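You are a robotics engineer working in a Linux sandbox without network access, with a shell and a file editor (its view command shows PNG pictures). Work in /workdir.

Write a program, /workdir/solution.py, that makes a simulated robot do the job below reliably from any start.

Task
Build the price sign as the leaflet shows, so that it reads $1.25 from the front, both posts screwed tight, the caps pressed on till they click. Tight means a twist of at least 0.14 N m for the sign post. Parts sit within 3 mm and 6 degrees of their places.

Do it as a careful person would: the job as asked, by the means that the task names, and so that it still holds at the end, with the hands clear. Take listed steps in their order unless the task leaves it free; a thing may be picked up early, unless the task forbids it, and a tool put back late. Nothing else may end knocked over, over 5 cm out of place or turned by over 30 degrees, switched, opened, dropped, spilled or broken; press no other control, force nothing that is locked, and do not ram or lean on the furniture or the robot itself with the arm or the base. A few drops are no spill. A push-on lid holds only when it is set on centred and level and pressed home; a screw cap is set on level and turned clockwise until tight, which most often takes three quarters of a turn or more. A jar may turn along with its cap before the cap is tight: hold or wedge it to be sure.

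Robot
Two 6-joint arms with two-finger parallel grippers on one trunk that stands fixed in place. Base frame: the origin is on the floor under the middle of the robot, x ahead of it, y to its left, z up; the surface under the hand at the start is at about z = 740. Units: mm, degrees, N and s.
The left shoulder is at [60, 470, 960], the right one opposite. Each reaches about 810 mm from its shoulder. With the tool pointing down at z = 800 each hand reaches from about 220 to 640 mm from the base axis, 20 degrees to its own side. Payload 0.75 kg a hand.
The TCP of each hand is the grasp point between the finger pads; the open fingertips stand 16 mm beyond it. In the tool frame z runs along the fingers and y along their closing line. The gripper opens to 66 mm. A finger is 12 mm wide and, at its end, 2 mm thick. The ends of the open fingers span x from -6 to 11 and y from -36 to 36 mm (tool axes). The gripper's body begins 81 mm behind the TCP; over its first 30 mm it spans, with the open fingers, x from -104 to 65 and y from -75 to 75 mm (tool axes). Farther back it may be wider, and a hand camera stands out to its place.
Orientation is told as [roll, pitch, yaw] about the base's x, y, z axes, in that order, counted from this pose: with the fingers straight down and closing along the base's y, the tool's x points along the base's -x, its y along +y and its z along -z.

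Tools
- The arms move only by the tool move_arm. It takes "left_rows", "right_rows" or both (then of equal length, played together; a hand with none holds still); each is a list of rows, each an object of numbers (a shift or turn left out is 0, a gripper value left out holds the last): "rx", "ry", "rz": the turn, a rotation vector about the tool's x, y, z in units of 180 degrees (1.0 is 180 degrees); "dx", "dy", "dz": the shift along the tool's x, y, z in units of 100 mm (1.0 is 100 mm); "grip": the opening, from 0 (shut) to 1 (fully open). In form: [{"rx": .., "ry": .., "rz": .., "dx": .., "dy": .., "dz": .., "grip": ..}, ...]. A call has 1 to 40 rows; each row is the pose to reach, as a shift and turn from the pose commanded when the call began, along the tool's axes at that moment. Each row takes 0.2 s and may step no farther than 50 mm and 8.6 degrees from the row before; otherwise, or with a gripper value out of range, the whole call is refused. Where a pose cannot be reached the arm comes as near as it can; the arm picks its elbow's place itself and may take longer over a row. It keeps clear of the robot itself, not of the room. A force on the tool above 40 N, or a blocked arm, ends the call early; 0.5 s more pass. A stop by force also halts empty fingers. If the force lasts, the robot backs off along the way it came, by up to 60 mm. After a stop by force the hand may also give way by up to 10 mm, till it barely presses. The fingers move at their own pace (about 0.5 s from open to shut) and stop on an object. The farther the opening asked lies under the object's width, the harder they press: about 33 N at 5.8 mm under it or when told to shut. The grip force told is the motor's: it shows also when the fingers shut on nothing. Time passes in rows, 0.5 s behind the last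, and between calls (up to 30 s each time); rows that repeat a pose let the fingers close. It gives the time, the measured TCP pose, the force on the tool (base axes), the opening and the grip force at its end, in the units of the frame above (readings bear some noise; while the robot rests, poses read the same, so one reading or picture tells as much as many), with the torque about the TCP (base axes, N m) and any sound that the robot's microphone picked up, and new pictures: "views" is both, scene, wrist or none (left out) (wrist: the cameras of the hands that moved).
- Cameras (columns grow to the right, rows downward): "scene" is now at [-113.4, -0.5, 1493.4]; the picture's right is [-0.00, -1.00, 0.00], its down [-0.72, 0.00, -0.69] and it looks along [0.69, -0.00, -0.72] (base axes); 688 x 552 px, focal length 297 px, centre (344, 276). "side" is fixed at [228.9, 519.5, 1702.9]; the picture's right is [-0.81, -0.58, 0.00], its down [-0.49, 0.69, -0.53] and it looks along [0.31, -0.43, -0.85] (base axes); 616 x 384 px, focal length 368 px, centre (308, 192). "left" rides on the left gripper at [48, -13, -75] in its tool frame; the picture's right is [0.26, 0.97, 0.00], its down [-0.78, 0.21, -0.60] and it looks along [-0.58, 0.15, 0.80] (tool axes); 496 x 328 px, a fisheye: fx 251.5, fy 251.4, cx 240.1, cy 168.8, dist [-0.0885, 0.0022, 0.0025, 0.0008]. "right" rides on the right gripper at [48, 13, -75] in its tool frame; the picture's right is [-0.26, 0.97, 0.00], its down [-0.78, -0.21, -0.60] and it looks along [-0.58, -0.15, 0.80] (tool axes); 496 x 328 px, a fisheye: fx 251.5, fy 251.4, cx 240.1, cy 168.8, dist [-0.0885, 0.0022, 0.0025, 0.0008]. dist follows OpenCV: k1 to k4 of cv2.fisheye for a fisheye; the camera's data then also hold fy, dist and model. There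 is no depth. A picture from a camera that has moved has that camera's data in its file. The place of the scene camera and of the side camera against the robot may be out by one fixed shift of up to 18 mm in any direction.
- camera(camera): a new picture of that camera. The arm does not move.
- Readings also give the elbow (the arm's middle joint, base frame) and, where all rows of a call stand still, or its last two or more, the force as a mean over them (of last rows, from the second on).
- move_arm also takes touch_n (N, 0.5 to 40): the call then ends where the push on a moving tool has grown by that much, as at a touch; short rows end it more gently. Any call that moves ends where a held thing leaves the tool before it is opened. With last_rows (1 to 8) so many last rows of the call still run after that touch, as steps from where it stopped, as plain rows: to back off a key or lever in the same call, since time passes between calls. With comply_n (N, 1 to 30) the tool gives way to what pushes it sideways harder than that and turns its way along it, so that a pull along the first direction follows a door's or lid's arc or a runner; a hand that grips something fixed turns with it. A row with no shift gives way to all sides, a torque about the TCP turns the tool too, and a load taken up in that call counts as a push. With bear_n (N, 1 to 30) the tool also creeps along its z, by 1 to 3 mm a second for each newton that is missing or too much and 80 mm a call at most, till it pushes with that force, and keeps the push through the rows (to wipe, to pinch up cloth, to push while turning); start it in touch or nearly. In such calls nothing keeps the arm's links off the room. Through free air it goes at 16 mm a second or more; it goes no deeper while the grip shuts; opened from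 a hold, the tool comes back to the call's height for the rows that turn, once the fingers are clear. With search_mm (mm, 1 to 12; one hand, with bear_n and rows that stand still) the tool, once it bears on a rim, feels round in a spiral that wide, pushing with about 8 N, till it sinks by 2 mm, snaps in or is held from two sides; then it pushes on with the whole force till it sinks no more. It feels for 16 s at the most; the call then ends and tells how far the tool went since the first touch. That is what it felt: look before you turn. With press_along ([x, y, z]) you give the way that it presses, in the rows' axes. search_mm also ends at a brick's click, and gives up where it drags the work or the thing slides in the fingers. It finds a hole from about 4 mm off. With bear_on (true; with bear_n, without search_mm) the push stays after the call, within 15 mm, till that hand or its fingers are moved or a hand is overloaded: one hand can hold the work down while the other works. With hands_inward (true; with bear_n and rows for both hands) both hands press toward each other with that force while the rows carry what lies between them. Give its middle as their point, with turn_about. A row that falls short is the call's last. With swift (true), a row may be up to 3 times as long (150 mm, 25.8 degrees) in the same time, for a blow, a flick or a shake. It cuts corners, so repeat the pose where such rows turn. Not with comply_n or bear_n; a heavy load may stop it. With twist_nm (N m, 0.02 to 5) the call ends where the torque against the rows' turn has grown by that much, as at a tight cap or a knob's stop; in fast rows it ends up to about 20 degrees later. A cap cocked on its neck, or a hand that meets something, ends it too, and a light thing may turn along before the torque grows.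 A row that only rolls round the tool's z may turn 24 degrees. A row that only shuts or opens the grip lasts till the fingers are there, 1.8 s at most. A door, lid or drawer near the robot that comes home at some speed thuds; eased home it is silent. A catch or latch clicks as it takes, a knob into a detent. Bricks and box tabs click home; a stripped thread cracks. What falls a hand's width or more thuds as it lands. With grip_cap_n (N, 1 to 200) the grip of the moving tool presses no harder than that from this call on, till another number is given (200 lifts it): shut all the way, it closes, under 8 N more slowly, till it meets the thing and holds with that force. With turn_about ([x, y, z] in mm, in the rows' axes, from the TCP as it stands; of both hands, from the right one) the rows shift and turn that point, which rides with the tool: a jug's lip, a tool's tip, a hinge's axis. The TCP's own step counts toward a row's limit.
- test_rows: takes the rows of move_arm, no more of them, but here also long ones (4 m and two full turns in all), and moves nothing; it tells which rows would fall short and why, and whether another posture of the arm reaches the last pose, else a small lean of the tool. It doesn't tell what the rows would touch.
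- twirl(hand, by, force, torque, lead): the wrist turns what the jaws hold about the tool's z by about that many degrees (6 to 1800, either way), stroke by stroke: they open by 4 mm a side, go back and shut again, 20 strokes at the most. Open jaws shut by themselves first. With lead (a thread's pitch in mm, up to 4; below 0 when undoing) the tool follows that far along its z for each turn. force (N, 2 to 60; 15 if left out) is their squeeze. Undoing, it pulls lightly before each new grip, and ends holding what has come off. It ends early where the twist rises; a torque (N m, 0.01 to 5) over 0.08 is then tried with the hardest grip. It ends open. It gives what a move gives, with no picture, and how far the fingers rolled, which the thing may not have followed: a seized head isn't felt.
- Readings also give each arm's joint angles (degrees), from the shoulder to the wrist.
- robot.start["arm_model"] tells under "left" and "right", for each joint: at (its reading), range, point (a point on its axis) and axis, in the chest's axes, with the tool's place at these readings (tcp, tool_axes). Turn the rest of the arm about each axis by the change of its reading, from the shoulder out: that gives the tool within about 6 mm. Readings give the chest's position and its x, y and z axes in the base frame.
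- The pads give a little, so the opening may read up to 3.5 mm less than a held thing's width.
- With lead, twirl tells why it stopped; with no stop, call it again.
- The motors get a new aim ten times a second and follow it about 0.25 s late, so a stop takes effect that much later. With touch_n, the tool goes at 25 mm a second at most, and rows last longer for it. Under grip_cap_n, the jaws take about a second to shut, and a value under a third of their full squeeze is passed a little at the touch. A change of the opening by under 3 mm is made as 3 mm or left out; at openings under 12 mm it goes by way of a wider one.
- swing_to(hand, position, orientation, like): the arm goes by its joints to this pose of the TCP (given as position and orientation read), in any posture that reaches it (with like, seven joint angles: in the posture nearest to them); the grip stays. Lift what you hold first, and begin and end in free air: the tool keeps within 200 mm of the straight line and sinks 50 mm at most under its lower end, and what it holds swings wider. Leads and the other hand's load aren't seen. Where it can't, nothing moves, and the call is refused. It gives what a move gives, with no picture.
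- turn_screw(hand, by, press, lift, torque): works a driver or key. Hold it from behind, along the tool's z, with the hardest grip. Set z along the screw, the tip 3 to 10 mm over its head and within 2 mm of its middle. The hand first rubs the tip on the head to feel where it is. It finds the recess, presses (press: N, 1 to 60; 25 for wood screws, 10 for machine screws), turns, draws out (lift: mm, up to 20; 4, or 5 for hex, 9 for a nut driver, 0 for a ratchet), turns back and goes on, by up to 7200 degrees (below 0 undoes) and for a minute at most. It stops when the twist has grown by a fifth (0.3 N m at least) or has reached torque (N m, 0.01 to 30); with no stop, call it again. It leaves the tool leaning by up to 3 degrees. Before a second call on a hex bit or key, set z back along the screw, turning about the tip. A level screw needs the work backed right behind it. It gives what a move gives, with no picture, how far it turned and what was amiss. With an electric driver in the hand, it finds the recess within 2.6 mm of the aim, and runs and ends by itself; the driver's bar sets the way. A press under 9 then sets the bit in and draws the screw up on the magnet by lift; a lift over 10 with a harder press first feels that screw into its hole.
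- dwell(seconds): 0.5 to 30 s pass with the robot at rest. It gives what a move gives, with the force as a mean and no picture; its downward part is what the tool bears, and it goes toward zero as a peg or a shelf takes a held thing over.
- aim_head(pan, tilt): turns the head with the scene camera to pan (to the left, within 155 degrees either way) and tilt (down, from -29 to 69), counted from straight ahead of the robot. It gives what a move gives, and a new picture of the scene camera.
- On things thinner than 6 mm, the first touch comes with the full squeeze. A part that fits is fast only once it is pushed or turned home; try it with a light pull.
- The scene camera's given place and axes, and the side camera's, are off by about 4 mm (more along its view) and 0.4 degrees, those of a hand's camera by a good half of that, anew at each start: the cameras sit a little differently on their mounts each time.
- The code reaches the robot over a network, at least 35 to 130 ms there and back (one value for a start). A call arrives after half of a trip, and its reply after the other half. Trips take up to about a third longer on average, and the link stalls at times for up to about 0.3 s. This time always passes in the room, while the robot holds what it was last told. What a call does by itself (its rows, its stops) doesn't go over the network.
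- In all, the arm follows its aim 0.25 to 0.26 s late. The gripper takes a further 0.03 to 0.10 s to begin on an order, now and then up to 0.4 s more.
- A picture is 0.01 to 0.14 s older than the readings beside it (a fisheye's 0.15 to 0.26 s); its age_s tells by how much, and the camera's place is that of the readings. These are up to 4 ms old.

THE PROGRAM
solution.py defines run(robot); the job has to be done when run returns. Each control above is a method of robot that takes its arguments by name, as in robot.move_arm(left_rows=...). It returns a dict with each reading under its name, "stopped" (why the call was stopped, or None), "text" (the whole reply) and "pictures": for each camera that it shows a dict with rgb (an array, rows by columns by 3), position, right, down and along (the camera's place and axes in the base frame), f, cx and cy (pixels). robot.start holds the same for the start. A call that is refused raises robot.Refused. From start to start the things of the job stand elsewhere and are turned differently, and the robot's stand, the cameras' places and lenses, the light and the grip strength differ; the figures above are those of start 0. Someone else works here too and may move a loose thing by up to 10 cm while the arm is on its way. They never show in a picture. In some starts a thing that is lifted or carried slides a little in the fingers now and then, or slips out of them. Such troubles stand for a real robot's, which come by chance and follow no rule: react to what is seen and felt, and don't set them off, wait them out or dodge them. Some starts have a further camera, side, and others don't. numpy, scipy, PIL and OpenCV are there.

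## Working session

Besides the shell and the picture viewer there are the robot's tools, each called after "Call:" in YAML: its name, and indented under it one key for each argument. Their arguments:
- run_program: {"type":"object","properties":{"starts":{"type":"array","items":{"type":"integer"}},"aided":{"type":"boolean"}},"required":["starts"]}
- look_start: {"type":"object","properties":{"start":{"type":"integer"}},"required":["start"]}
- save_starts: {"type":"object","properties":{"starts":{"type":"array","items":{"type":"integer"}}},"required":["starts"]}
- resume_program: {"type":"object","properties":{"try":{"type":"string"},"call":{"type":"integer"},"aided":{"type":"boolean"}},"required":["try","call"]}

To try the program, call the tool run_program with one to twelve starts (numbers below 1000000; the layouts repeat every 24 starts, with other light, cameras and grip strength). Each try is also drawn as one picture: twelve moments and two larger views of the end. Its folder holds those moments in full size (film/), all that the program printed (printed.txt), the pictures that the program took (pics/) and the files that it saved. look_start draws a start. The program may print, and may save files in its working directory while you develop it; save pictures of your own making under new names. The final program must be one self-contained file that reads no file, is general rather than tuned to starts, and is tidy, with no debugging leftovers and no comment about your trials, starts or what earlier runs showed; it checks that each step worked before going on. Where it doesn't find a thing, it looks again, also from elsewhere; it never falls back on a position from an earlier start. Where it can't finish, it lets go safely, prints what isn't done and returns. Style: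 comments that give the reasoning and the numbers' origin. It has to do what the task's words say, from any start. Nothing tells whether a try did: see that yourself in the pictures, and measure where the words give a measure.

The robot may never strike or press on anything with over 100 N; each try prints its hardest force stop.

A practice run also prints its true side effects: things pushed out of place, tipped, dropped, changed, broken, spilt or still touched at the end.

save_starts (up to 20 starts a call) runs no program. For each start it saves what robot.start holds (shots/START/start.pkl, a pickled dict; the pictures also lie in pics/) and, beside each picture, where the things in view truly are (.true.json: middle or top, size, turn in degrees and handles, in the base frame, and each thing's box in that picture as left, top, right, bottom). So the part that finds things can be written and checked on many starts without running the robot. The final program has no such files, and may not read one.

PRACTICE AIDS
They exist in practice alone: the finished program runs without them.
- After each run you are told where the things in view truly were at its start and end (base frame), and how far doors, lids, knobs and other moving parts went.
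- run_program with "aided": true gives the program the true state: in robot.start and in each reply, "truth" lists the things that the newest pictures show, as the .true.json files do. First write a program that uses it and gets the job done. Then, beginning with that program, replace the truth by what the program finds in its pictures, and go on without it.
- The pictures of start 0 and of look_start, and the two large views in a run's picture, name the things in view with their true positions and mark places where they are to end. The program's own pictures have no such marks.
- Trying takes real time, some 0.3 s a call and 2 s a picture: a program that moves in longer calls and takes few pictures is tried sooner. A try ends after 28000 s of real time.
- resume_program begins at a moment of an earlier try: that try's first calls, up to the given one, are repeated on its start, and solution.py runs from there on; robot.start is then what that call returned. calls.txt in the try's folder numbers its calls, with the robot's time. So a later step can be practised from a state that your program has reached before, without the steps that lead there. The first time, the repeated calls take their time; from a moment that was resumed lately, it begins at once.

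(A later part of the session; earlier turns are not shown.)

```bash
cd /workdir && cat src/h_room.py src/j_handling.py
```

```text
# ---------------------------------------------------------------------------
# The room: what is in the way, free paths, and looking.
# ---------------------------------------------------------------------------

# The robot's own deck, the wall on the left, and the leaflets that lean back behind the kit.
FIXTURES = [(Shape().block((-400, 185), (-700, 700), (600, 835), 60), pose()),
            (Shape().block((-400, 1100), (725, 800), (600, 1600), 200), pose()),
            (Shape().solid([(x, y, z) for x, z in ((748, TABLE), (1000, TABLE), (880, 1015), (1000, 1015))
                            for y in (-280, 400)], 60), pose())]
NEIGHBOUR_KIT = Shape().block((270, 1000), (-330, 330), (0, 150), 60)  # in the tile rack's frame
POST_SURROUND = Shape().pillar(0, 0, 40, 0, POST_TOP + 10)
REST = {hand: joints(hand, pose((265, -ROLL_SIGN[hand] * 430, 1040), tool_axes())) for hand in HANDS}


class Room(Rig):
    def __init__(self, robot):
        super().__init__(robot)
        self.bodies = []

    def add(self, kind, place, sigma, parent=None):
        self.bodies.append(self.belief.add(Body(kind, place, parent), sigma))
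        return self.bodies[-1]

    def all(self, *kinds):
        return [body for body in self.bodies if body.kind in kinds]

    def obstacles(self, arm, skip=(), wary=False, other_arm=True):
        """What the arm must not touch. Wary, it gives the standing posts, which tip easily, a wide berth."""
        found = FIXTURES + [(NEIGHBOUR_KIT, rack.pose) for rack in self.all("rack")]
        for body in self.bodies:
            if body not in skip and not body.rides_on(arm) and (other_arm or not body.rides_on(self.other(arm))):
                loose_post = wary and body.kind == "post" and body.parent is None
                found.append((POST_SURROUND if loose_post else body.shape, body.pose))
        return found + self.other(arm).solids() if other_arm else found

    def room(self, arm, q, obstacles, far, opening=None, load=True):
        """The clearance of the arm, and of what it holds, in a posture."""
        solids = arm.solids(q, opening)
        if load and arm.held is not None:
            solids.append((arm.held.shape, arm.pose_at(q) @ arm.held.place))
        return clearance(solids, obstacles, min(far, above_table(solids)))

    def free(self, arm, path, obstacles, margin, ends):
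        """Whether a path of postures keeps the margin; over its ends it may be as tight as they are."""
        tools = [forward(arm.hand, q) for q in path]
        travel = np.cumsum([length((B - A)[:2, 3]) + 2 * length(gap(A, B)[3:]) for A, B in zip(tools[:1] + tools, tools)])
        needed = np.minimum(margin, np.minimum(ends[0] + 0.1 * travel, ends[1] + 0.1 * (travel[-1] - travel)) - 2)
        order = sorted(range(len(path)), key=lambda i: i % 4)
        return all(self.room(arm, path[i], obstacles, margin) >= needed[i] for i in order)

    def route(self, arm, goal, wary):
        """Postures from here to the goal, by way of postures that lift the hand as little as will do."""
        obstacles, margin = self.obstacles(arm, wary=wary), 35 if wary else 14
        ends = [self.room(arm, q, obstacles, margin) for q in (arm.q, goal)]
        if wary and min(ends) < 0:
            obstacles = self.obstacles(arm)
            ends = [self.room(arm, q, obstacles, margin) for q in (arm.q, goal)]
        up, down = ladder(arm.hand, arm.q), ladder(arm.hand, goal)
        # The hand is wide, so it may have to roll before it sets out or after it has arrived.
        for detour in (lambda a, b: [], lambda a, b: [np.r_[a[:5], b[5]]], lambda a, b: [np.r_[b[:5], a[5]]]):
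            for i, j in sorted(itertools.product(range(len(up)), range(len(down))), key=sum):
                path = joint_line(arm.hand, up[:i + 1] + detour(up[i], down[j]) + down[j::-1])
                if self.free(arm, path, obstacles, margin, ends):
                    return path[1:]
        return None

    def travel(self, arm, goal, opening=None, onward=0.0):
        """Goes to a posture or a true tool pose by a free path. The other arm gives way, also for
        the stretch that the tool is to go onward from there."""
        q = arm.aim(goal) if np.ndim(goal) == 2 else goal
        if reserve(q) < -6 or q is None:
            raise Stuck("a pose is out of the %s arm's reach" % arm.hand)
        self.make_room(arm, [q, joints(arm.hand, forward(arm.hand, q) @ pose((0, 0, onward)))])
        path = self.route(arm, q, True)
        if path is None:
            self.withdraw(self.other(arm))
            path = self.route(arm, q, True) or self.route(arm, q, False)
        if path is None:
            raise Stuck("no free path for the %s arm" % arm.hand)
        stopped = self.follow(arm, path, 150 if arm.held else 200, opening)
        if stopped:
            raise Stuck("the %s arm was stopped: %s" % (arm.hand, stopped))

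    def make_room(self, arm, postures):
        other = self.other(arm)
        if any(clearance(arm.solids(q, FULL_OPENING), other.solids(), 40) < 40 for q in postures if q is not None):
            self.withdraw(other)

    def withdraw(self, arm):
        if np.abs(arm.q - REST[arm.hand]).max() < 5:
            return
        path = self.route(arm, REST[arm.hand], True) or self.route(arm, REST[arm.hand], False)
        if path is None or self.follow(arm, path, 200):
            raise Stuck("the %s arm could not withdraw" % arm.hand)

    def picture(self, arm):
        view = View(self.robot.camera(camera=arm.hand)["pictures"][arm.hand])
        mask_fingers(view, arm.camera.place, arm.opening)
        return view

    def riders(self, body):
        return [other for other in self.bodies if other.parent is body]

    def hiders(self, camera, body, filled=False):
        found = [(other.shape, other.pose) for other in self.bodies
                 if not (other is body or other.missing or filled and other.parent is body)]
        for arm in self.arms.values():
            if arm is not camera.parent:
                found += [solid for solid in arm.solids() if solid[0] is not LENS_SOLID]
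        return found + FIXTURES[:1]

    def slack(self, body):
        """How far a body may have been displaced unnoticed, as a covariance."""
        if isinstance(body.parent, Arm):  # flat pads let it slide and turn in their plane
            return spread_about(inverse(body.place), sigmas((3, 0.5, 3), (1, 6, 1)))
        if body.parent is None:
            return on_table(body, 6.0, 3.0)
        return np.diag(sigmas((1.5, 1.0, 2.0), 2.0) ** 2)

    def study(self, view, camera):
        """Fits all that a picture shows. Gives the matches."""
        back, matches = inverse(camera.pose), {}
        near = [body for body in self.bodies if not body.missing and length((back @ body.pose)[:3, 3]) < NEAR]
        # Large, clear things first: once they have placed the camera, small ones are not mistaken.
        near.sort(key=lambda body: FITTING_ORDER.index(body.kind))
        for first_round in (True, False):
            for body in list(near):
                hiders = self.hiders(camera, body)
                match = self.belief.match(view, camera, body, hiders)
                if match and match.reach > 10 and len(self.riders(body)) == len(CONTENTS.get(body.kind, ())) > 0:
                    match = self.belief.match(view, camera, body, self.hiders(camera, body, True), shape=FILLED[body.kind])
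                if match is None:
                    if not first_round or matches:
                        near.remove(body)
                    continue
                if first_round and (match.share < 0.7 or match.reach > 10 and len(match.outline.pixels) < 70):
                    continue
                if match.share < 0.68:
                    wider = self.belief.match(view, camera, body, hiders, self.slack(body))
                    if wider and wider.share > max(0.7, match.share + 0.15) and len(wider.outline.pixels) > 30:
                        match = wider
                if match.share >= (SEEN if match.reach <= 10 else 0.6):
                    self.belief.accept(match, camera, body)
                matches[body] = match
                near.remove(body)
        return matches

    def calibrate_camera(self, arm):
        """The open fingers show how the camera sits on the hand."""
        view = View(self.robot.camera(camera=arm.hand)["pictures"][arm.hand])
        fingers = Shape()
        fingers.edges = np.vstack([FINGER_OUTLINE[side].edges + np.eye(14)[1] * side * arm.opening / 2
                                   for side in (-1, 1)])
        hand = self.belief.add(Body("fingers", pose(), arm), np.zeros(6))
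        match = self.belief.match(view, arm.camera, hand, [], shape=fingers)
        if match and match.share > SEEN:
            self.belief.accept(match, arm.camera, hand)


NEAR = 480.0  # farther things are too small in a picture to be measured
SEEN = 0.45  # the share of a thing's outline that has to be found; clutter gives up to about 0.35


def on_table(body, shift, angle):
    """The covariance of a thing that may have slid and turned on the table by so many mm and degrees."""
    upright = body.place[2, 2] > 0.9
    tilt, angle = 0.05 if upright else 2.0, 0.0 if upright and body.kind in ROUND else angle
    return spread_about(pose(R=body.place[:3, :3].T), sigmas((shift, shift, 0.1 if upright else 1.0), (tilt, tilt, angle)))


FITTING_ORDER = ["base", "rack", "stand", "header card", "tile rail", "grooved rail", "foot card", "tile",
                 "point tile", "cap", "post"]


def above_table(solids):
    return min(np.min(shape.skin @ T[2, :3]) + T[2, 3] for shape, T in solids) - TABLE


def ladder(hand, q):
    """Ever higher postures: the tool goes straight up, drawn in as far as the arm's reach requires;
    from there on the whole arm swings up."""
    T, rungs = forward(hand, q), [q]
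    inward = unit((SHOULDER[hand] - T[:3, 3] + T[:3, 2] * WRIST_TO_TCP) * (1, 1, 0))
    for by in (40, 80, 130):
        lifted = (joints(hand, shifted(T, by * (UP + share * inward))) for share in (0, 0.25, 0.5))
        rungs += [p for p in lifted if p is not None and reserve(p) >= min(0, reserve(q)) and np.abs(p - q).max() < 100][:1]
    while len(rungs) < 7 and rungs[-1][1] - 8 > LOWEST[1]:
        rungs.append(rungs[-1] - (0, 8, 0, 0, 0, 0))
    return rungs


def joint_line(hand, corners):
    path = [corners[0]]
    for a, b in zip(corners, corners[1:]):
        span = np.abs(b - a) @ (9, 9, 7, 2.5, 3.5, 1.8)  # about how many mm the hand's far points move
        if span > 1e-6:
            path += list(np.linspace(a, b, int(span / 22) + 2)[1:])
    return path if len(path) > 1 else path * 2


# ---------------------------------------------------------------------------
# Handling: choosing a grip that serves at both ends of a move, taking, and setting down.
# ---------------------------------------------------------------------------

PAD_MIDDLE, FINGERTIP = 3.0, 17.0  # x of the pads' middle and z of their ends, in the tool's frame
COMPASS = range(0, 360, 30)


class Grip:
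    """The tool's pose in a part's frame: point lies between the pads, depth mm from the TCP toward the tips."""

    def __init__(self, point, yaw, pitch, depth, width, gape, cost, lean=0.0):
        self.point, self.yaw, self.pitch, self.width, self.cost = np.array(point, float), yaw, pitch, width, cost
        self.opening = width + gape
        self.place = pose(point, tool_axes(yaw, pitch)) @ pose((-PAD_MIDDLE, 0, -depth))
        # Leaning is for the approach alone; the shutting fingers set the part square again.
        self.approach = pose(point, tool_axes(yaw, pitch) @ rot_x(lean)) @ pose((-PAD_MIDDLE, 0, -depth))


def rail_grips():
    """Near its ends the hand may also lean about the rail, which reaches some 40 mm farther."""
    return [Grip((x, 0, 11 + abs(lean) / 6), yaw, pitch, depth, 21, 20 - abs(lean) / 3,
                 abs(x) / 30 + abs(pitch) / 25 + (pitch < 0) + depth / 3 + abs(lean) / 4, lean)
            for x in (0, -20, 20, -50, 50, -80, 80) for yaw in (0, 180)
            for pitch in (0, 15, 30, 45, 58, -15, -30, -45) for depth in (9, 12)
            for lean in ((0, -7, 7, -13, 13) if abs(x) == 80 and depth == 9 else (0,))]


def tile_grips(width):
    """By the edges from the front: only a tool that points forward reaches the rack's back row."""
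    return [Grip((0, 0, 66), 90, pitch, 10.5, width, 11, abs(pitch - 44) / 6) for pitch in (32, 38, 44, 50)]


def card_grips(height, xs, pitches):
    """By the faces. The stand is at the end of the arm's reach, but a leaning hand pries at the card in its slot."""
    return [Grip((x, 0, height), yaw, pitch, 8, 4, 18, abs(x) / 30 + abs(pitch) / 30 + abs(lean), lean)
            for x in xs for yaw in (0, 180) for pitch in pitches for lean in (0, -2, 2, -3.5, 3.5, -5, 5, -7, 7)]


GRIPS = {
    # Upright, the post's axis is the wrist's, so that a roll of the wrist screws it in.
    "post": [Grip((2, 0, 93) @ rot_z(-yaw) * (-1, -1, 1), yaw, 0, 0, 12.6, 26, 0) for yaw in COMPASS]
    + [Grip((0, 0, 78), yaw, pitch, 4, 12.6, 26, 1 + abs(pitch) / 30 + (pitch < 0))
       for yaw in COMPASS for pitch in (25, 45, 60, 75, -45, -60, -75)],
    "cap": [Grip((0, 0, 7), yaw, pitch, depth, 20, 20, pitch / 15 + depth / 3)
            for yaw in COMPASS for pitch in (0, 15, 30, 45) for depth in (12, 14)],
    "tile rail": rail_grips(),
    "grooved rail": rail_grips(),
    "tile": tile_grips(36),
    "point tile": tile_grips(20),
    "header card": card_grips(71, (0, -25, 25), range(-45, 46, 15)),
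    "foot card": card_grips(43, (0,), (0,)),
}


class Errand:
    """Where a part is to go: poses that are equally good, the height of the straight way down to them,
    the hands that may bring it, and the grips that suit."""

    def __init__(self, places, rise, hands=HANDS, suits=lambda grip: True, play=8.0):
        self.places, self.rise, self.hands, self.suits, self.play = places, rise, hands, suits, play


def spun(kind, place):
    """The poses in which a part looks the same."""
    turns = COMPASS if kind in ROUND else (0, 180) if kind.endswith("rail") else (0,)
    return [place @ pose(R=rot_z(angle)) for angle in turns]


def stand_off(shape, grip):
    """How far back along its fingers the tool must be to have them 20 mm clear of the part."""
    points = carry(inverse(grip.place), shape.skin)
    return FINGERTIP + 20 - min(points[np.abs(points[:, 0]) < 25, 2].min(), 0)


def state_of(place):
    return np.array([*place[:2, 3], yaw_of(place)])


def footprint(body):
    """Points of a thing's outline on the table."""
    return carry(body.pose, body.shape.skin)[:, :2]


class Handling(Finding):
    def ease(self, arm, tools, obstacles, opening):
        """How comfortable these tool poses are (larger is better), or None if one is not possible."""
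        postures = []
        for T in tools:
            postures.append(arm.aim(T, 1))
            if reserve(postures[-1]) < 0 or np.abs(postures[-1] - postures[0]).max() > 70:
                return None
        room = 16.0
        for q in postures:
            solids = arm.solids(q, opening)
            if above_table(solids[:2]) < 1.2 or above_table(solids[2:]) < 10:
                return None
            # The fingers' place is known best, so they may come closest.
            room = min(room, clearance(solids[2:], obstacles, room + 4) - 4, clearance(solids[:2], obstacles, room))
            if room < 1.0:
                return None
        return room / 5 + min(20, *map(reserve, postures)) / 6

    def ease_of_taking(self, arm, part, place, grip):
        tool = place @ grip.approach
        tools = [tool, tool @ pose((0, 0, -stand_off(part.shape, grip))), shifted(tool, 25 * UP)]
        return self.ease(arm, tools, self.obstacles(arm, [part], other_arm=False), grip.opening)

    def easiest_place(self, arm, part, grip, errand):
        obstacles, best = self.obstacles(arm, [part], other_arm=False), (None, None)
        for place in errand.places:
            tool = place @ grip.place
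            tools = [tool, shifted(tool, errand.rise * UP), tool @ pose((0, 0, -stand_off(part.shape, grip) + 15))]
            ease = self.ease(arm, tools, obstacles, grip.width + errand.play)
            if ease is not None:
                # Of equally easy poses the one that leaves the wrist near the middle of its range.
                ease -= abs(joints(arm.hand, tool @ pose((0, 0, -3)))[5]) / 200 if part.kind in ROUND else 0
                best = max(best, (ease, place), key=lambda pair: -99 if pair[0] is None else pair[0])
        return best

    def takings(self, part, place, errand, most):
        """The best few (score, arm, grip) with which the part can be taken from a place."""
        found = []
        for grip in sorted(filter(errand.suits, GRIPS[part.kind]), key=lambda grip: grip.cost):
            if len(found) >= most and grip.cost > 6.6 - sorted(score for score, _, _ in found)[-most]:
                break  # no ease can make up for this cost
            for hand in errand.hands:
                ease = self.ease_of_taking(self.arms[hand], part, place, grip)
                if ease is not None:
                    roll = joints(hand, place @ grip.approach @ pose((0, 0, -6)))
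                    found.append((ease - grip.cost - (0 if roll is None else abs(roll[5]) / 150), self.arms[hand], grip))
        return sorted(found, key=lambda item: -item[0])

    def choose(self, part, errand, takings, tries=4):
        """The (arm, grip, place) that is best over both ends, or None."""
        found = []
        for score, arm, grip in takings:
            ease, place = self.easiest_place(arm, part, grip, errand)
            if ease is not None:
                found.append((score + ease, arm, grip, place))
                if len(found) >= tries:
                    break
        return max(found, key=lambda item: item[0])[1:] if found else None

    def spots(self, part, keep_clear, toward):
        """Free places on the table, those nearest to a point first."""
        others = [footprint(body) for body in self.bodies if body is not part and body.parent is None]
        taken = cKDTree(np.vstack(others + [keep_clear]))
        yaws = (0,) if part.kind in ROUND else range(-90, 90, 15)
        grid = itertools.product(range(240, 580, 20), range(-360, 620, 20), yaws)
        outline, berth = part.shape.skin[part.shape.skin[:, 2] == 0][::3], 55 if part.kind in ROUND else 28
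        for x, y, yaw in sorted(grid, key=lambda spot: length(spot[:2] - np.array(toward))):
            points = carry(standing(x, y, yaw), outline)[:, :2]
            if points[:, 0].min() > 215 and points[:, 1].min() > -400 and taken.query(points)[0].min() > berth:
                yield standing(x, y, yaw)

    def relocate(self, part, keep_clear, toward, then=None):
        """Sets a part down near a point, if possible where it can be taken for the errand that follows."""
        takings, fallback = self.ways_to_take(part, Errand([], 0), 12)[:30], None
        for spot in itertools.islice(self.spots(part, keep_clear, toward), 150):
            step = self.choose(part, Errand(spun(part.kind, spot), 30, play=20), takings, 2)
            fallback = fallback or step
            if step and (then is None or self.choose(part, then, self.takings(part, spot, then, 2), 1)):
                break
        else:
            step = fallback
        if step is None:
            raise Stuck("the %s cannot be moved from where it is" % part.kind)
        arm, grip, place = step
        self.take(arm, part, grip)
        self.set_down(arm, grip, place)

    def ways_to_take(self, part, errand, most):
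        if part.missing:
            raise Stuck("the %s is not found" % part.kind)
        if isinstance(part.parent, Arm):
            arm = part.parent
            return [(0.0, arm, arm.hold)] if arm.hand in errand.hands and errand.suits(arm.hold) else []
        return self.takings(part, part.pose, errand, most)

    def plan(self, part, errand):
        return self.choose(part, errand, self.ways_to_take(part, errand, 4))

    def fetch(self, part, errand, keep_clear, toward):
        """Takes a part in a grip that suits the errand, if need be after setting it down within reach."""
        for _ in range(3):
            step = self.plan(part, errand)
            if step:
                self.take(step[0], part, step[1])
                return step
            if part.kind not in LOOKS:
                break  # tiles and cards do not stand by themselves
            self.relocate(part, keep_clear, toward, errand)
        raise Stuck("no grip on the %s suits" % part.kind)

    def steer(self, arm, goal, within, tries=4):
        """Small moves until the tool is within so many mm of goal(), which a look may have changed."""
        for _ in range(tries):
            miss = gap(arm.pose, goal())
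            if length(miss[:3]) < within and length(miss[3:]) < max(0.5, within):
                break
            self.slide(arm, goal(), 40)

    def confirm(self, part, *arms):
        if self.look(*arms).get(part, 0.0) < SEEN:
            # The next look is to search more widely.
            self.belief.loosen(part, self.slack(part))
            part.checked = False
            raise Stuck("the %s is not where it was" % part.kind)

    def approach(self, arm, goal, distances, opening=None):
        """Travels to the first of these distances from which goal(distance) can be reached."""
        for distance in distances:
            if reserve(arm.aim(goal(distance))) > -3 and arm.aim(goal(distance)) is not None:
                break
        self.travel(arm, goal(distance), opening, distance)

    def close_in(self, arm, part, grip):
        """Brings the open fingers round a part, looking twice on the way."""
        away = stand_off(part.shape, grip)

        def goal(back=0.0):
            return part.pose @ grip.approach @ pose((0, 0, -back))

        self.approach(arm, goal, (away + 15, away, away - 10), FULL_OPENING)
        self.confirm(part, arm)
        self.slide(arm, goal(away - 12), 70, grip.opening)
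        self.confirm(part, arm)
        self.steer(arm, lambda: goal(away - 12), 2.0, 2)
        if self.slide(arm, goal(), 50):
            raise Stuck("the fingers ran into something at the %s" % part.kind)
        self.steer(arm, goal, 1.2, 2)

    def clasp(self, arm, grip, what):
        self.grip(arm, 0)
        if not grip.width - 3.5 < arm.opening < grip.width + 2:
            shut = arm.opening
            self.grip(arm, grip.opening)
            raise Stuck("the fingers shut to %.1f mm on the %s" % (shut, what))

    def take(self, arm, part, grip):
        if arm.held is not part:
            self.close_in(arm, part, grip)
            self.clasp(arm, grip, part.kind)
            self.belief.attach(part, arm)
            arm.held, arm.hold = part, grip
            self.square_up(arm, grip)
            self.lift(arm)
        self.check_hold(arm)

    def lift(self, arm):
        """Lifts the held part straight up, till it is clear of what it stood in or hung on."""
        part, obstacles = arm.held, self.obstacles(arm, other_arm=False)
        height = next((h for h in range(25, 140, 10) if clearance([(part.shape, shifted(part.pose, h * UP))], obstacles, 4) >= 4), 25)
        for share in (1.0, 0.75, 0.55):
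            path = self.line(arm, shifted(arm.pose, share * height * UP))
            if path:
                return self.follow(arm, path, 50, free=False)

    def square_up(self, arm, grip):
        """The pads have centred the part and turned its faces to theirs."""
        part = arm.held
        seat = part.place @ grip.place
        ideal = pose((seat[0, 3], 0, seat[2, 3]), rot_y(turn_of(seat[:3, :3])[1])) @ inverse(grip.place)
        self.belief.put(part, arm, ideal, np.zeros(6))
        self.belief.loosen(part, spread_about(grip.place, sigmas((1.2, 0.4, 1.2), (0.7, 2.0, 0.7))))

    def holds(self, arm):
        return arm.held is not None and arm.opening > max(arm.hold.width - 4, 0.8)

    def check_hold(self, arm, *eyes):
        if not self.holds(arm):
            raise Stuck("the %s has slipped out" % arm.held.kind)
        self.belief.loosen(arm.held, self.slack(arm.held) / 9)
        self.confirm(arm.held, arm, *eyes)

    def tool_for(self, arm, place):
        """The tool's pose that brings the held part to a place."""
        return place @ inverse(arm.held.place)

    def let_go(self, arm, opening):
        part, arm.held = arm.held, None
        self.grip(arm, opening)
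        self.belief.attach(part, None, sigmas(1.0, 1.0))

    def back_off(self, arm, by):
        for share in (1.0, 0.7, 0.4):
            path = self.line(arm, arm.pose @ pose((0, 0, -by * share)))
            if path:
                return self.follow(arm, path, 80)

    def set_down(self, arm, grip, place):
        part = arm.held
        self.travel(arm, self.tool_for(arm, shifted(place, 25 * UP)))
        self.check_hold(arm)
        self.slide(arm, self.tool_for(arm, shifted(place, 5 * UP)), 50)
        self.slide(arm, self.tool_for(arm, shifted(place, -1.5 * UP)), 25, free=False)
        self.let_go(arm, grip.opening)
        self.lay(part, standing(*state_of(part.pose)), 3.5, 1.5)
        self.back_off(arm, stand_off(part.shape, grip))
        self.confirm(part, arm)
```

```bash
cd /workdir && cat src/l_fitting.py src/m_build.py src/n_job.py
```

```text
# ---------------------------------------------------------------------------
# Fitting a held part into its seat, watched by both hands' cameras.
# ---------------------------------------------------------------------------

class Seat:
    """A part's place on the thing that carries it. It begins to enter so many mm above that place,
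    with the points of its underside that lie at these x."""

    def __init__(self, parent, point, entry, ends=(0.0,)):
        self.parent, self.place, self.entry, self.ends = parent, pose(point), entry, ends

    def pose(self, height=0.0):
        return self.parent.pose @ self.place @ pose(UP * height)

    def miss(self, part):
        return gap(self.pose(), part.pose)

    def heights(self, part):
        return carry(inverse(self.pose()) @ part.pose, [(x, 0, 0) for x in self.ends])[:, 2]

    def spin_like(self, place):
        self.place = self.place @ pose(R=rot_z(30 * round(yaw_of(inverse(self.pose()) @ place) / 30)))


# Where a watching hand has the thing that it watches, in its tool's frame: ahead of the open fingers.
WATCHED_AT = ((25, 0, 80), (15, 0, 115), (0, 0, 160), (-25, 0, 75))
# The aims (x, y, yaw) of one try after the other. The holes have 0.7 mm of play, and the pictures may be as far out.
DITHER = ((0, 0, 0), (0, 0, 0), (0.6, 0, 0), (-0.6, 0, 0), (0, 0.6, 0), (0, -0.6, 0), (0, 0, 0.3), (0, 0, -0.3),
          (1.2, 0, 0), (-1.2, 0, 0))


class Fitting(Siting):
    def watch(self, worker, tools, point):
        """Stations the free hand where its camera sees a point across the working hand's line of sight."""
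        arm = self.other(worker)
        postures = [q for q in (worker.aim(T, 1) for T in tools) if q is not None]
        busy = [solid for q in postures for solid in worker.solids(q, FULL_OPENING)]
        sight = unit((point - (tools[0] @ worker.camera.place)[:3, 3]) * (1, 1, 0))
        screens = busy + [(body.shape, body.pose) for body in self.bodies if body is not worker.held]
        stations = [arm.q] + [arm.aim(pose(point, tool_axes(yaw, pitch)) @ pose(np.negative(at)), 1)
                              for yaw in range(0, 360, 15) for pitch in (20, 35, 50, 62) for at in WATCHED_AT]

        def worth(q):
            camera = arm.pose_at(q) @ arm.camera.place
            ray = point - camera[:3, 3]
            if unit(ray) @ camera[:3, 2] < 0.8:
                return 0.0
            # It should look down a little, to see the rims of holes; staying put saves a move.
            return ((0.15 + abs(np.cross(sight, unit(ray * (1, 1, 0)))[2])) * ramp(-unit(ray)[2], -0.2, 0.4) / length(ray)
                    * (1.3 if q is arm.q else 1))

        obstacles = self.obstacles(arm, other_arm=False)
        for q in sorted((q for q in stations if reserve(q) > 3), key=worth, reverse=True)[:160]:
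            eye = (arm.pose_at(q) @ arm.camera.place)[:3, 3]
            near = point + 16 * unit(eye - point)
            if (self.room(arm, q, obstacles, 25) < 25 or clearance(arm.solids(q), busy, 30) < 30
                    or any(shape.hides(carry(inverse(T), eye), carry(inverse(T), [near]), 2)[0] for shape, T in screens)):
                continue
            if q is arm.q:
                return
            path = self.route(arm, q, True)
            if path:
                if self.follow(arm, path, 200, FULL_OPENING):
                    raise Stuck("the %s arm was stopped on its way" % arm.hand)
                return
        self.make_room(worker, postures)

    def bring(self, arm, seat, watched=(0, 0, 0), lean=pose()):
        """Carries the held part to just above its seat; watched is the point of it that the other hand looks at."""
        def goal(height):
            return self.tool_for(arm, seat.pose(seat.entry) @ lean @ pose(UP * height))

        obstacles, postures = self.obstacles(arm, other_arm=False), {h: arm.aim(goal(h)) for h in (22, 40, 60, 78)}
        clear = [h for h, q in postures.items() if q is not None and self.room(arm, q, obstacles, 16) >= 16]
        self.approach(arm, goal, clear[:1] + [22, 14])
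        self.watch(arm, [goal(10), goal(-min(seat.entry, 15) * (lean[2, 2] == 1))], carry(seat.pose(seat.entry), watched))
        self.check_hold(arm, self.other(arm))
        self.slide(arm, goal(7), 50)

    def enter(self, arm, seat, rim, depth, lean=pose()):
        """Lowers the held part past the rim that is so high above its place, to so many mm below that.
        The arm is so soft that a miss presses with a few newtons only."""
        part = arm.held
        self.check_hold(arm, self.other(arm))
        for aside in DITHER:
            def goal(height):
                return seat.pose(rim + height) @ standing(*aside, z=0) @ lean

            # Always downward, as a joint that turns back scatters most.
            for height in (5.0, 3.7, 2.4):
                self.slide(arm, self.tool_for(arm, goal(height)), 30)
                ends = carry(inverse(goal(height)) @ part.pose, [(x, 0, 0) for x in seat.ends])
                if np.max(length(ends[:, :2] - [(x, 0) for x in seat.ends])) < 0.5:
                    break
            self.slide(arm, self.tool_for(arm, goal(-depth)), 20, free=False)
            self.check_hold(arm, self.other(arm))
            if seat.heights(part).max() < rim - 0.4 * depth:
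                return
            self.slide(arm, self.tool_for(arm, goal(8)), 40, free=False)
            self.check_hold(arm, self.other(arm))
        raise Stuck("the %s does not go in" % part.kind)

    def leave(self, arm, seat, opening, back):
        part = arm.held
        self.relax(arm)
        self.let_go(arm, opening)
        self.rest_in(part, seat)
        self.back_off(arm, back)

    def rest_in(self, part, seat):
        """The part has been let go in its seat, where it may have stuck on the way down."""
        self.belief.put(part, seat.parent, seat.place, sigmas((0.6, 0.6, 3.0), (1.5, 1.5, 0 if part.kind in ROUND else 1.0)))
        self.belief.loosen(self.base, on_table(self.base, 0.3, 0.15))

    def is_home(self, part, seat):
        """Looks whether a part sits well within the 3 mm and 6 degrees that are allowed."""
        self.confirm(part, *self.arms.values())
        miss = seat.miss(part)
        return length(miss[:3]) < 2.2 and seat.heights(part).max() < 2.0 and length(miss[3:5]) < 4.5

    def press(self, arm, force):
        """Pushes straight down where the hand is, harder and harder. Tells whether something clicked."""
        q, heard = arm.q.copy(), len(self.sounds)
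        for newtons in np.arange(6, force + 1, 6):
            stopped = self.follow(arm, [q], 50, push=-newtons * UP, free=False) or self.play(arm, [arm.command] * 2)
            if stopped or "click" in self.sounds[heard:]:
                break
        self.relax(arm)
        return "click" in self.sounds[heard:]

    def press_on(self, part, x, force):
        """Presses on a part's top with the fingertips; on a dome they stand apart, so as not to slide off."""
        top, gape = (part.shape.high[2] + 2.2, 8) if part.kind == "cap" else (part.shape.high[2], 0)
        pokes = [Grip((x, 0, top), yaw, pitch, FINGERTIP, 0, gape, pitch / 15) for yaw in COMPASS for pitch in (0, 15, 30)]
        options = [(self.ease_of_taking(arm, part, part.pose, poke), arm, poke) for arm in self.arms.values() for poke in pokes]
        options = [(ease - poke.cost, arm, poke) for ease, arm, poke in options if ease is not None]
        if not options:
            raise Stuck("no hand can press on the %s" % part.kind)
        _, arm, poke = max(options, key=lambda option: option[0])

        def goal(back):
            return part.pose @ poke.place @ pose((0, 0, -back))

        self.approach(arm, goal, (35, 20), 30)
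        self.confirm(part, arm)
        self.slide(arm, goal(5), 50, gape)
        self.steer(arm, lambda: goal(3), 0.8, 3)
        self.slide(arm, goal(-1), 25, free=False)
        clicked = self.press(arm, force)
        self.belief.loosen(part, np.diag(sigmas((0.3, 0.3, 3.0), (1.0, 1.0, 0.0)) ** 2))
        self.back_off(arm, 35)
        self.grip(arm, FULL_OPENING)
        return clicked

    def settle(self, part, seat):
        """Makes sure that a part has gone all the way down, pressing on its higher end if it has not."""
        for force in (6, 12):
            if self.is_home(part, seat):
                return
            self.press_on(part, 0.7 * seat.ends[seat.heights(part).argmax()], force)
        if not self.is_home(part, seat):
            raise Stuck("the %s does not sit in its place" % part.kind)


# ---------------------------------------------------------------------------
# The leaflet's steps. Each can be called again after a mishap and goes on from what has been done.
# ---------------------------------------------------------------------------

POST_SEAT, POST_LOOSE = 16.2, 5.1  # the foot's height when screwed down, and how much higher it stands before
TILE_SLOT_DEPTH, CARD_SLOT_DEPTH = 14.0, 11.0
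ROLL_FROM, ROLL_TO = 160.0, -164.0  # the left wrist's range for a clockwise stroke
THREAD = 1440.0  # degrees from the first turn to the seat
TIGHT = 0.22  # N m, half as much again as is asked
PARKING = {True: (380, 400), False: (300, -20)}  # where round and other things are set down within reach


class Building(Fitting):
    def __init__(self, robot):
        super().__init__(robot)
        self.base, self.tiles = None, {}
        self.chosen, self.turned = {}, collections.Counter()

    def pick(self, kind, x):
        """Which of two equal parts goes to the stud at x: the nearer one."""
        free = [body for body in self.all(kind) if body not in self.chosen.values()]
        if (kind, x) not in self.chosen:
            self.chosen[kind, x] = min(free, key=lambda body: (body.lost, length(gap(self.base.pose, body.pose)[:2])))
        return self.chosen[kind, x]

    def fetch_for(self, part, seat, errand):
        arm, grip, place = self.fetch(part, errand, footprint(self.base), PARKING[part.kind in ROUND])
        seat.spin_like(place)
        return arm, grip

    def roll(self, arm, to, **options):
        """Rolls the wrist alone to a joint angle."""
        by = ROLL_SIGN[arm.hand] * (to - arm.q[5])
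        count = int(abs(by) / 22) + 1
        return self.play(arm, [arm.command @ pose(R=rot_z(by * (i + 1) / count)) for i in range(count)], **options)

    def wind_back(self, arm, seat, hold):
        """Spins a post's seat, so that a tool at hold on the post has a whole stroke ahead of it."""
        q = arm.aim(seat.pose(POST_LOOSE) @ hold)
        if q is None:
            raise Stuck("the stud is out of reach")
        seat.place = seat.place @ pose(R=rot_z(-ROLL_SIGN[arm.hand] * (ROLL_FROM - q[5])))

    def post_seat(self, x):
        return Seat(self.base, (x, STUD_Y, POST_SEAT), STUD_TOP - POST_SEAT)

    def mount_post(self, x):
        post, seat, arm, grip = self.pick("post", x), self.post_seat(x), self.left, GRIPS["post"][0]
        if post.parent is self.base:
            self.wind_back(arm, seat, grip.place)
            post.place = pose(post.place[:3, 3], seat.place[:3, :3])
            self.close_in(arm, post, grip)
        else:
            errand = Errand(spun("post", seat.pose(POST_LOOSE)), 35, ("left",), lambda grip: grip.pitch == 0)
            arm, grip = self.fetch_for(post, seat, errand)
            self.wind_back(arm, seat, inverse(post.place))
            self.bring(arm, seat)
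            self.enter(arm, seat, seat.entry, 5)
            self.slide(arm, self.tool_for(arm, seat.pose(POST_LOOSE - 1)), 25, free=False)
            self.turned[post] = 0
        self.screw_down(arm, post, seat, grip)

    def screw_down(self, arm, post, seat, grip):
        """Strokes of the wrist, until the twist rises where the thread should end."""
        stops = 0
        for _ in range(11):
            if arm.held is None:
                self.clasp(arm, grip, "post")
                arm.held, arm.hold = post, grip
                self.belief.attach(post, arm)
            # A post that has slid off the wrist's axis would be levered; it is taken anew instead.
            if length(post.place[:2, 2]) < np.radians(2.0) and length(carry(post.place, UP * 50)[:2]) < 2.5:
                start, stopped = arm.q[5], self.roll(arm, ROLL_TO, twist_nm=0.1)
                self.turned[post] += start - arm.q[5]
                stops = stops + 1 if stopped and "torque" in stopped else 0
            self.relax(arm)
            height = np.clip(seat.miss(post)[2], 0, POST_LOOSE)
            self.let_go(arm, grip.opening)
            self.belief.put(post, self.base, seat.place @ pose(UP * height), sigmas((0.25, 0.25, 1.0), (0.3, 0.3, 0)))
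            self.belief.loosen(self.base, on_table(self.base, 0.4, 0.2))
            if stops and self.turned[post] > THREAD - 250 or stops > 1:
                self.back_off(arm, 80)
                return
            self.roll(arm, ROLL_FROM)
            self.confirm(post, arm, self.other(arm))
            self.steer(arm, lambda: post.pose @ grip.place, 1.0, 2)
        self.back_off(arm, 80)  # whether it is down, the tightening will tell

    def tighten(self, x):
        """The pads slip on the post's middle at about the twist that is asked; on its foot they bear twice that."""
        post = self.pick("post", x)
        for _ in range(3):
            arm, grip = self.foot_grip(post)
            self.close_in(arm, post, grip)
            hold = inverse(post.pose) @ arm.pose

            def sweep(*angles):
                return [arm.aim(post.pose @ pose(R=rot_z(-angle)) @ hold) for angle in angles]

            # A first turn with open fingers takes up the joints' friction, which would pass for twist.
            self.follow(arm, sweep(5), 80)
            self.clasp(arm, grip, "post's foot")
            stopped = self.follow(arm, sweep(*range(10, 46, 5)), 65, twist_nm=TIGHT, free=False)
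            self.relax(arm)
            self.grip(arm, grip.opening)
            self.belief.loosen(self.base, on_table(self.base, 1.0, 0.6))
            self.back_off(arm, 65)
            if stopped and "torque" in stopped:
                return
        self.mount_post(x)
        raise Stuck("the post does not get tight")

    def foot_grip(self, post):
        options = []
        for arm, yaw, pitch in itertools.product(self.arms.values(), range(0, 360, 15), (45, 52, 59)):
            grip = Grip((0, 0, 24), yaw, pitch, 3, 26, 22, 0)
            tools = [post.pose @ pose(R=rot_z(-angle)) @ grip.place for angle in (0, 23, 46)]
            ease = self.ease(arm, tools, self.obstacles(arm, [post], other_arm=False), grip.opening)
            if ease is not None and self.ease_of_taking(arm, post, post.pose, grip) is not None:
                options.append((ease - abs(arm.aim(tools[1], 1)[3]) / 40, arm, grip))
        if not options:
            raise Stuck("no hand reaches the post's foot")
        return max(options, key=lambda option: option[0])[1:]

    def rail_task(self, kind):
        rest = POST_FOOT if kind == "tile rail" else POST_SHOULDER
        seat = Seat(self.base, (0, STUD_Y, POST_SEAT + rest), POST_TOP - rest, (-STUD_X, STUD_X))
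        return seat, Errand(spun(kind, seat.pose()), seat.entry + 22, suits=lambda grip: abs(grip.point[0]) <= 20)

    def gather_rail(self, kind):
        """Brings a far rail within reach while there is still room to move it."""
        rail, errand = self.all(kind)[0], self.rail_task(kind)[1]
        for _ in range(2):
            if isinstance(rail.parent, Arm) or self.plan(rail, errand) is None:
                self.relocate(rail, footprint(self.base), PARKING[False], errand)

    def placed(self, part, seat):
        """Whether a part that an earlier try has left in its seat is home; if not, it is taken out again."""
        if part.parent is not seat.parent:
            return False
        seat.spin_like(part.pose)
        self.peer(seat.pose()[:3, 3], [])
        return self.is_home(part, seat)

    def hang_rail(self, kind):
        rail, (seat, errand) = self.all(kind)[0], self.rail_task(kind)
        if self.placed(rail, seat):
            return
        arm, grip = self.fetch_for(rail, seat, errand)
        # The holding hand's camera sees the end that lies ahead of it; the other hand watches the end behind.
        self.bring(arm, seat, (STUD_X * np.sign(grip.place[0, 0]), 0, 0))
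        self.enter(arm, seat, seat.entry, 5)
        if kind == "tile rail":
            shoulder = POST_SHOULDER - POST_FOOT
            self.slide(arm, self.tool_for(arm, seat.pose(shoulder + 7)), 40, free=False)
            self.enter(arm, seat, shoulder, 5)
        self.slide(arm, self.tool_for(arm, seat.pose(-1.5)), 40, free=False)
        self.leave(arm, seat, grip.opening, 45)
        self.settle(rail, seat)

    def slot_in(self, kind, x, depth, ends=(0.0,)):
        """A seat in a rail that faces the front, whichever way round the rail hangs."""
        rail = self.all(kind)[0]
        seat = Seat(rail, (x, 0, RAIL_HEIGHT[kind] - depth), depth, ends)
        seat.place = pose(R=rot_z(180 * round(yaw_of(rail.place) / 180))) @ seat.place
        return seat

    def slot_tile(self, sign, x):
        tile, seat = self.tiles[sign], self.slot_in("tile rail", x, TILE_SLOT_DEPTH)
        if self.placed(tile, seat):
            return
        arm, grip = self.fetch_for(tile, seat, Errand([seat.pose(seat.entry + 8)], 15, ("right",), play=0))
        self.bring(arm, seat)
        self.enter(arm, seat, seat.entry, 6, pose(R=rot_y(4)))  # a corner first
        self.leave(arm, seat, grip.width + 4, 35)
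        self.settle(tile, seat)

    def press_cap(self, x):
        cap, rest, clicked = self.pick("cap", x), POST_SHOULDER + RAIL_HEIGHT["grooved rail"], False
        seat = Seat(self.pick("post", x), (0, 0, rest), POST_TOP - rest)
        if cap.parent is not seat.parent:
            arm, grip = self.fetch_for(cap, seat, Errand(spun("cap", seat.pose(1)), 32))
            self.bring(arm, seat)
            self.enter(arm, seat, seat.entry, 5)
            self.slide(arm, self.tool_for(arm, seat.pose(1)), 25, free=False)
            clicked = self.press(arm, 24)
            self.leave(arm, seat, grip.opening, 40)
        # Once the cap is down without a sound, it has clicked before and the hardest push has been tried as well.
        clicked = clicked or self.press_on(cap, 0, 48)
        seat.spin_like(cap.pose)
        if not self.is_home(cap, seat) and not clicked:
            raise Stuck("the cap does not click on")

    def slot_header(self):
        card, seat = self.all("header card")[0], self.slot_in("grooved rail", 0, CARD_SLOT_DEPTH, (-50, 50))
        if self.placed(card, seat):
            return
        arm, grip = self.fetch_for(card, seat, Errand([seat.pose(3)], 25))
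        self.bring(arm, seat, (50 * np.sign(grip.place[0, 0]), 0, 0))
        self.enter(arm, seat, seat.entry, 6)
        self.slide(arm, self.tool_for(arm, seat.pose(0)), 25, free=False)
        self.leave(arm, seat, grip.opening, 40)
        self.settle(card, seat)

    def slot_foot_card(self):
        """Upright over this slot the gripper's bar would meet the header. So the card goes in leaning forward,
        as far as the slot's mouth lets it; then the front finger tips it up, and it drops."""
        card, lean, depth = self.all("foot card")[0], pose(R=rot_x(18.5)), 3.5
        seat = Seat(self.base, (0, FOOT_SLOT_Y, BASE_TOP - CARD_SLOT_DEPTH), CARD_SLOT_DEPTH)
        if self.placed(card, seat):
            return
        arm, grip = self.fetch_for(card, seat, Errand([seat.pose(seat.entry - depth) @ lean], 25))
        self.bring(arm, seat, lean=lean)
        self.enter(arm, seat, seat.entry, depth, lean)
        # Opened to 13 mm and leaning by 26 degrees, the front tip pushes 1 mm past upright and the rear finger is clear.
        tips = carry(inverse(card.place), (PAD_MIDDLE, 0, FINGERTIP))[2]
        tipped = self.tool_for(arm, seat.pose(seat.entry - 2.5) @ pose((0, 4.8, tips), rot_x(26)) @ pose(-tips * UP))
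        arm.held = None
        self.rest_in(card, seat)
        self.slide(arm, tipped, 20, 13, free=False)
        self.back_off(arm, 40)
        self.grip(arm, FULL_OPENING)
        self.settle(card, seat)


# ---------------------------------------------------------------------------
# The job: the steps in the leaflet's order, each tried again after a mishap.
# ---------------------------------------------------------------------------

KIT = ("rack", "stand", "base", "tile rail", "grooved rail", "cap", "cap", "post", "post")
TRIES = 6


class Job(Building):
    def steps(self):
        yield "finding the parts", self.survey
        yield "bringing the base within reach", lambda: self.place_base(self.base)
        for side, x in (("right", STUD_X), ("left", -STUD_X)):
            yield "screwing on the %s post" % side, functools.partial(self.mount_post, x)
        for side, x in (("right", STUD_X), ("left", -STUD_X)):
            yield "tightening the %s post" % side, functools.partial(self.tighten, x)
        yield "the tile rail", functools.partial(self.hang_rail, "tile rail")
        yield "bringing the grooved rail within reach", functools.partial(self.gather_rail, "grooved rail")
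        for sign, x in zip(PRICE, SLOT_X):
            yield "the tile '%s'" % sign, functools.partial(self.slot_tile, sign, x)
        yield "the grooved rail", functools.partial(self.hang_rail, "grooved rail")
        for side, x in (("right", STUD_X), ("left", -STUD_X)):
            yield "the %s cap" % side, functools.partial(self.press_cap, x)
        yield "the header card", self.slot_header
        yield "the foot card", self.slot_foot_card

    def survey(self):
        if self.base is None:
            for arm in self.arms.values():
                self.swing(arm, REST[arm.hand])
                self.calibrate_camera(arm)
            self.call("aim_head", pan=0, tilt=48)
            for kind in KIT:
                self.expect(kind)
            self.base = self.all("base")[0]
        self.find(24)
        lost = sorted({body.kind for body in self.bodies if body.lost})
        if lost:
            raise Stuck("not found: " + ", ".join(lost))
        self.tiles = self.read_tiles(self.all("rack")[0])

    def get_clear(self):
        """After a mishap: notes what has slipped out, and takes both hands away from what they were at."""
        for arm in self.arms.values():
            if arm.held is not None and not self.holds(arm):
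                part, arm.held = arm.held, None
                self.belief.attach(part, None)
                part.lost = True
            if arm.held is not None:
                self.lift(arm)
            elif self.room(arm, arm.q, self.obstacles(arm, other_arm=False), 15) < 15:
                self.back_off(arm, 60)

    def attempt(self, name, step):
        for tries in range(TRIES):
            try:
                if tries:
                    self.get_clear()
                    self.look(*self.arms.values())
                if self.base is not None:
                    self.views = self.views if tries else []
                    self.find(14 if tries else 5)
                step()
                return True
            except (Stuck, self.robot.Refused) as trouble:
                print("%s: %s" % (name, trouble))
        return False

    def finish(self):
        """Sets down what is still held and takes the hands clear."""
        for arm in self.arms.values():
            try:
                self.get_clear()
                if arm.held is not None:
                    self.relocate(arm.held, footprint(self.base), PARKING[False])
                self.withdraw(arm)
            except (Stuck, self.robot.Refused) as trouble:
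                print("while clearing the hands: %s" % trouble)

    def work(self):
        steps = list(self.steps())
        while steps and self.attempt(*steps[0]):
            steps.pop(0)
        self.finish()
        print("Not done: " + ", ".join(name for name, _ in steps) if steps else "The sign is built and reads " + PRICE)


def run(robot):
    Job(robot).work()
```

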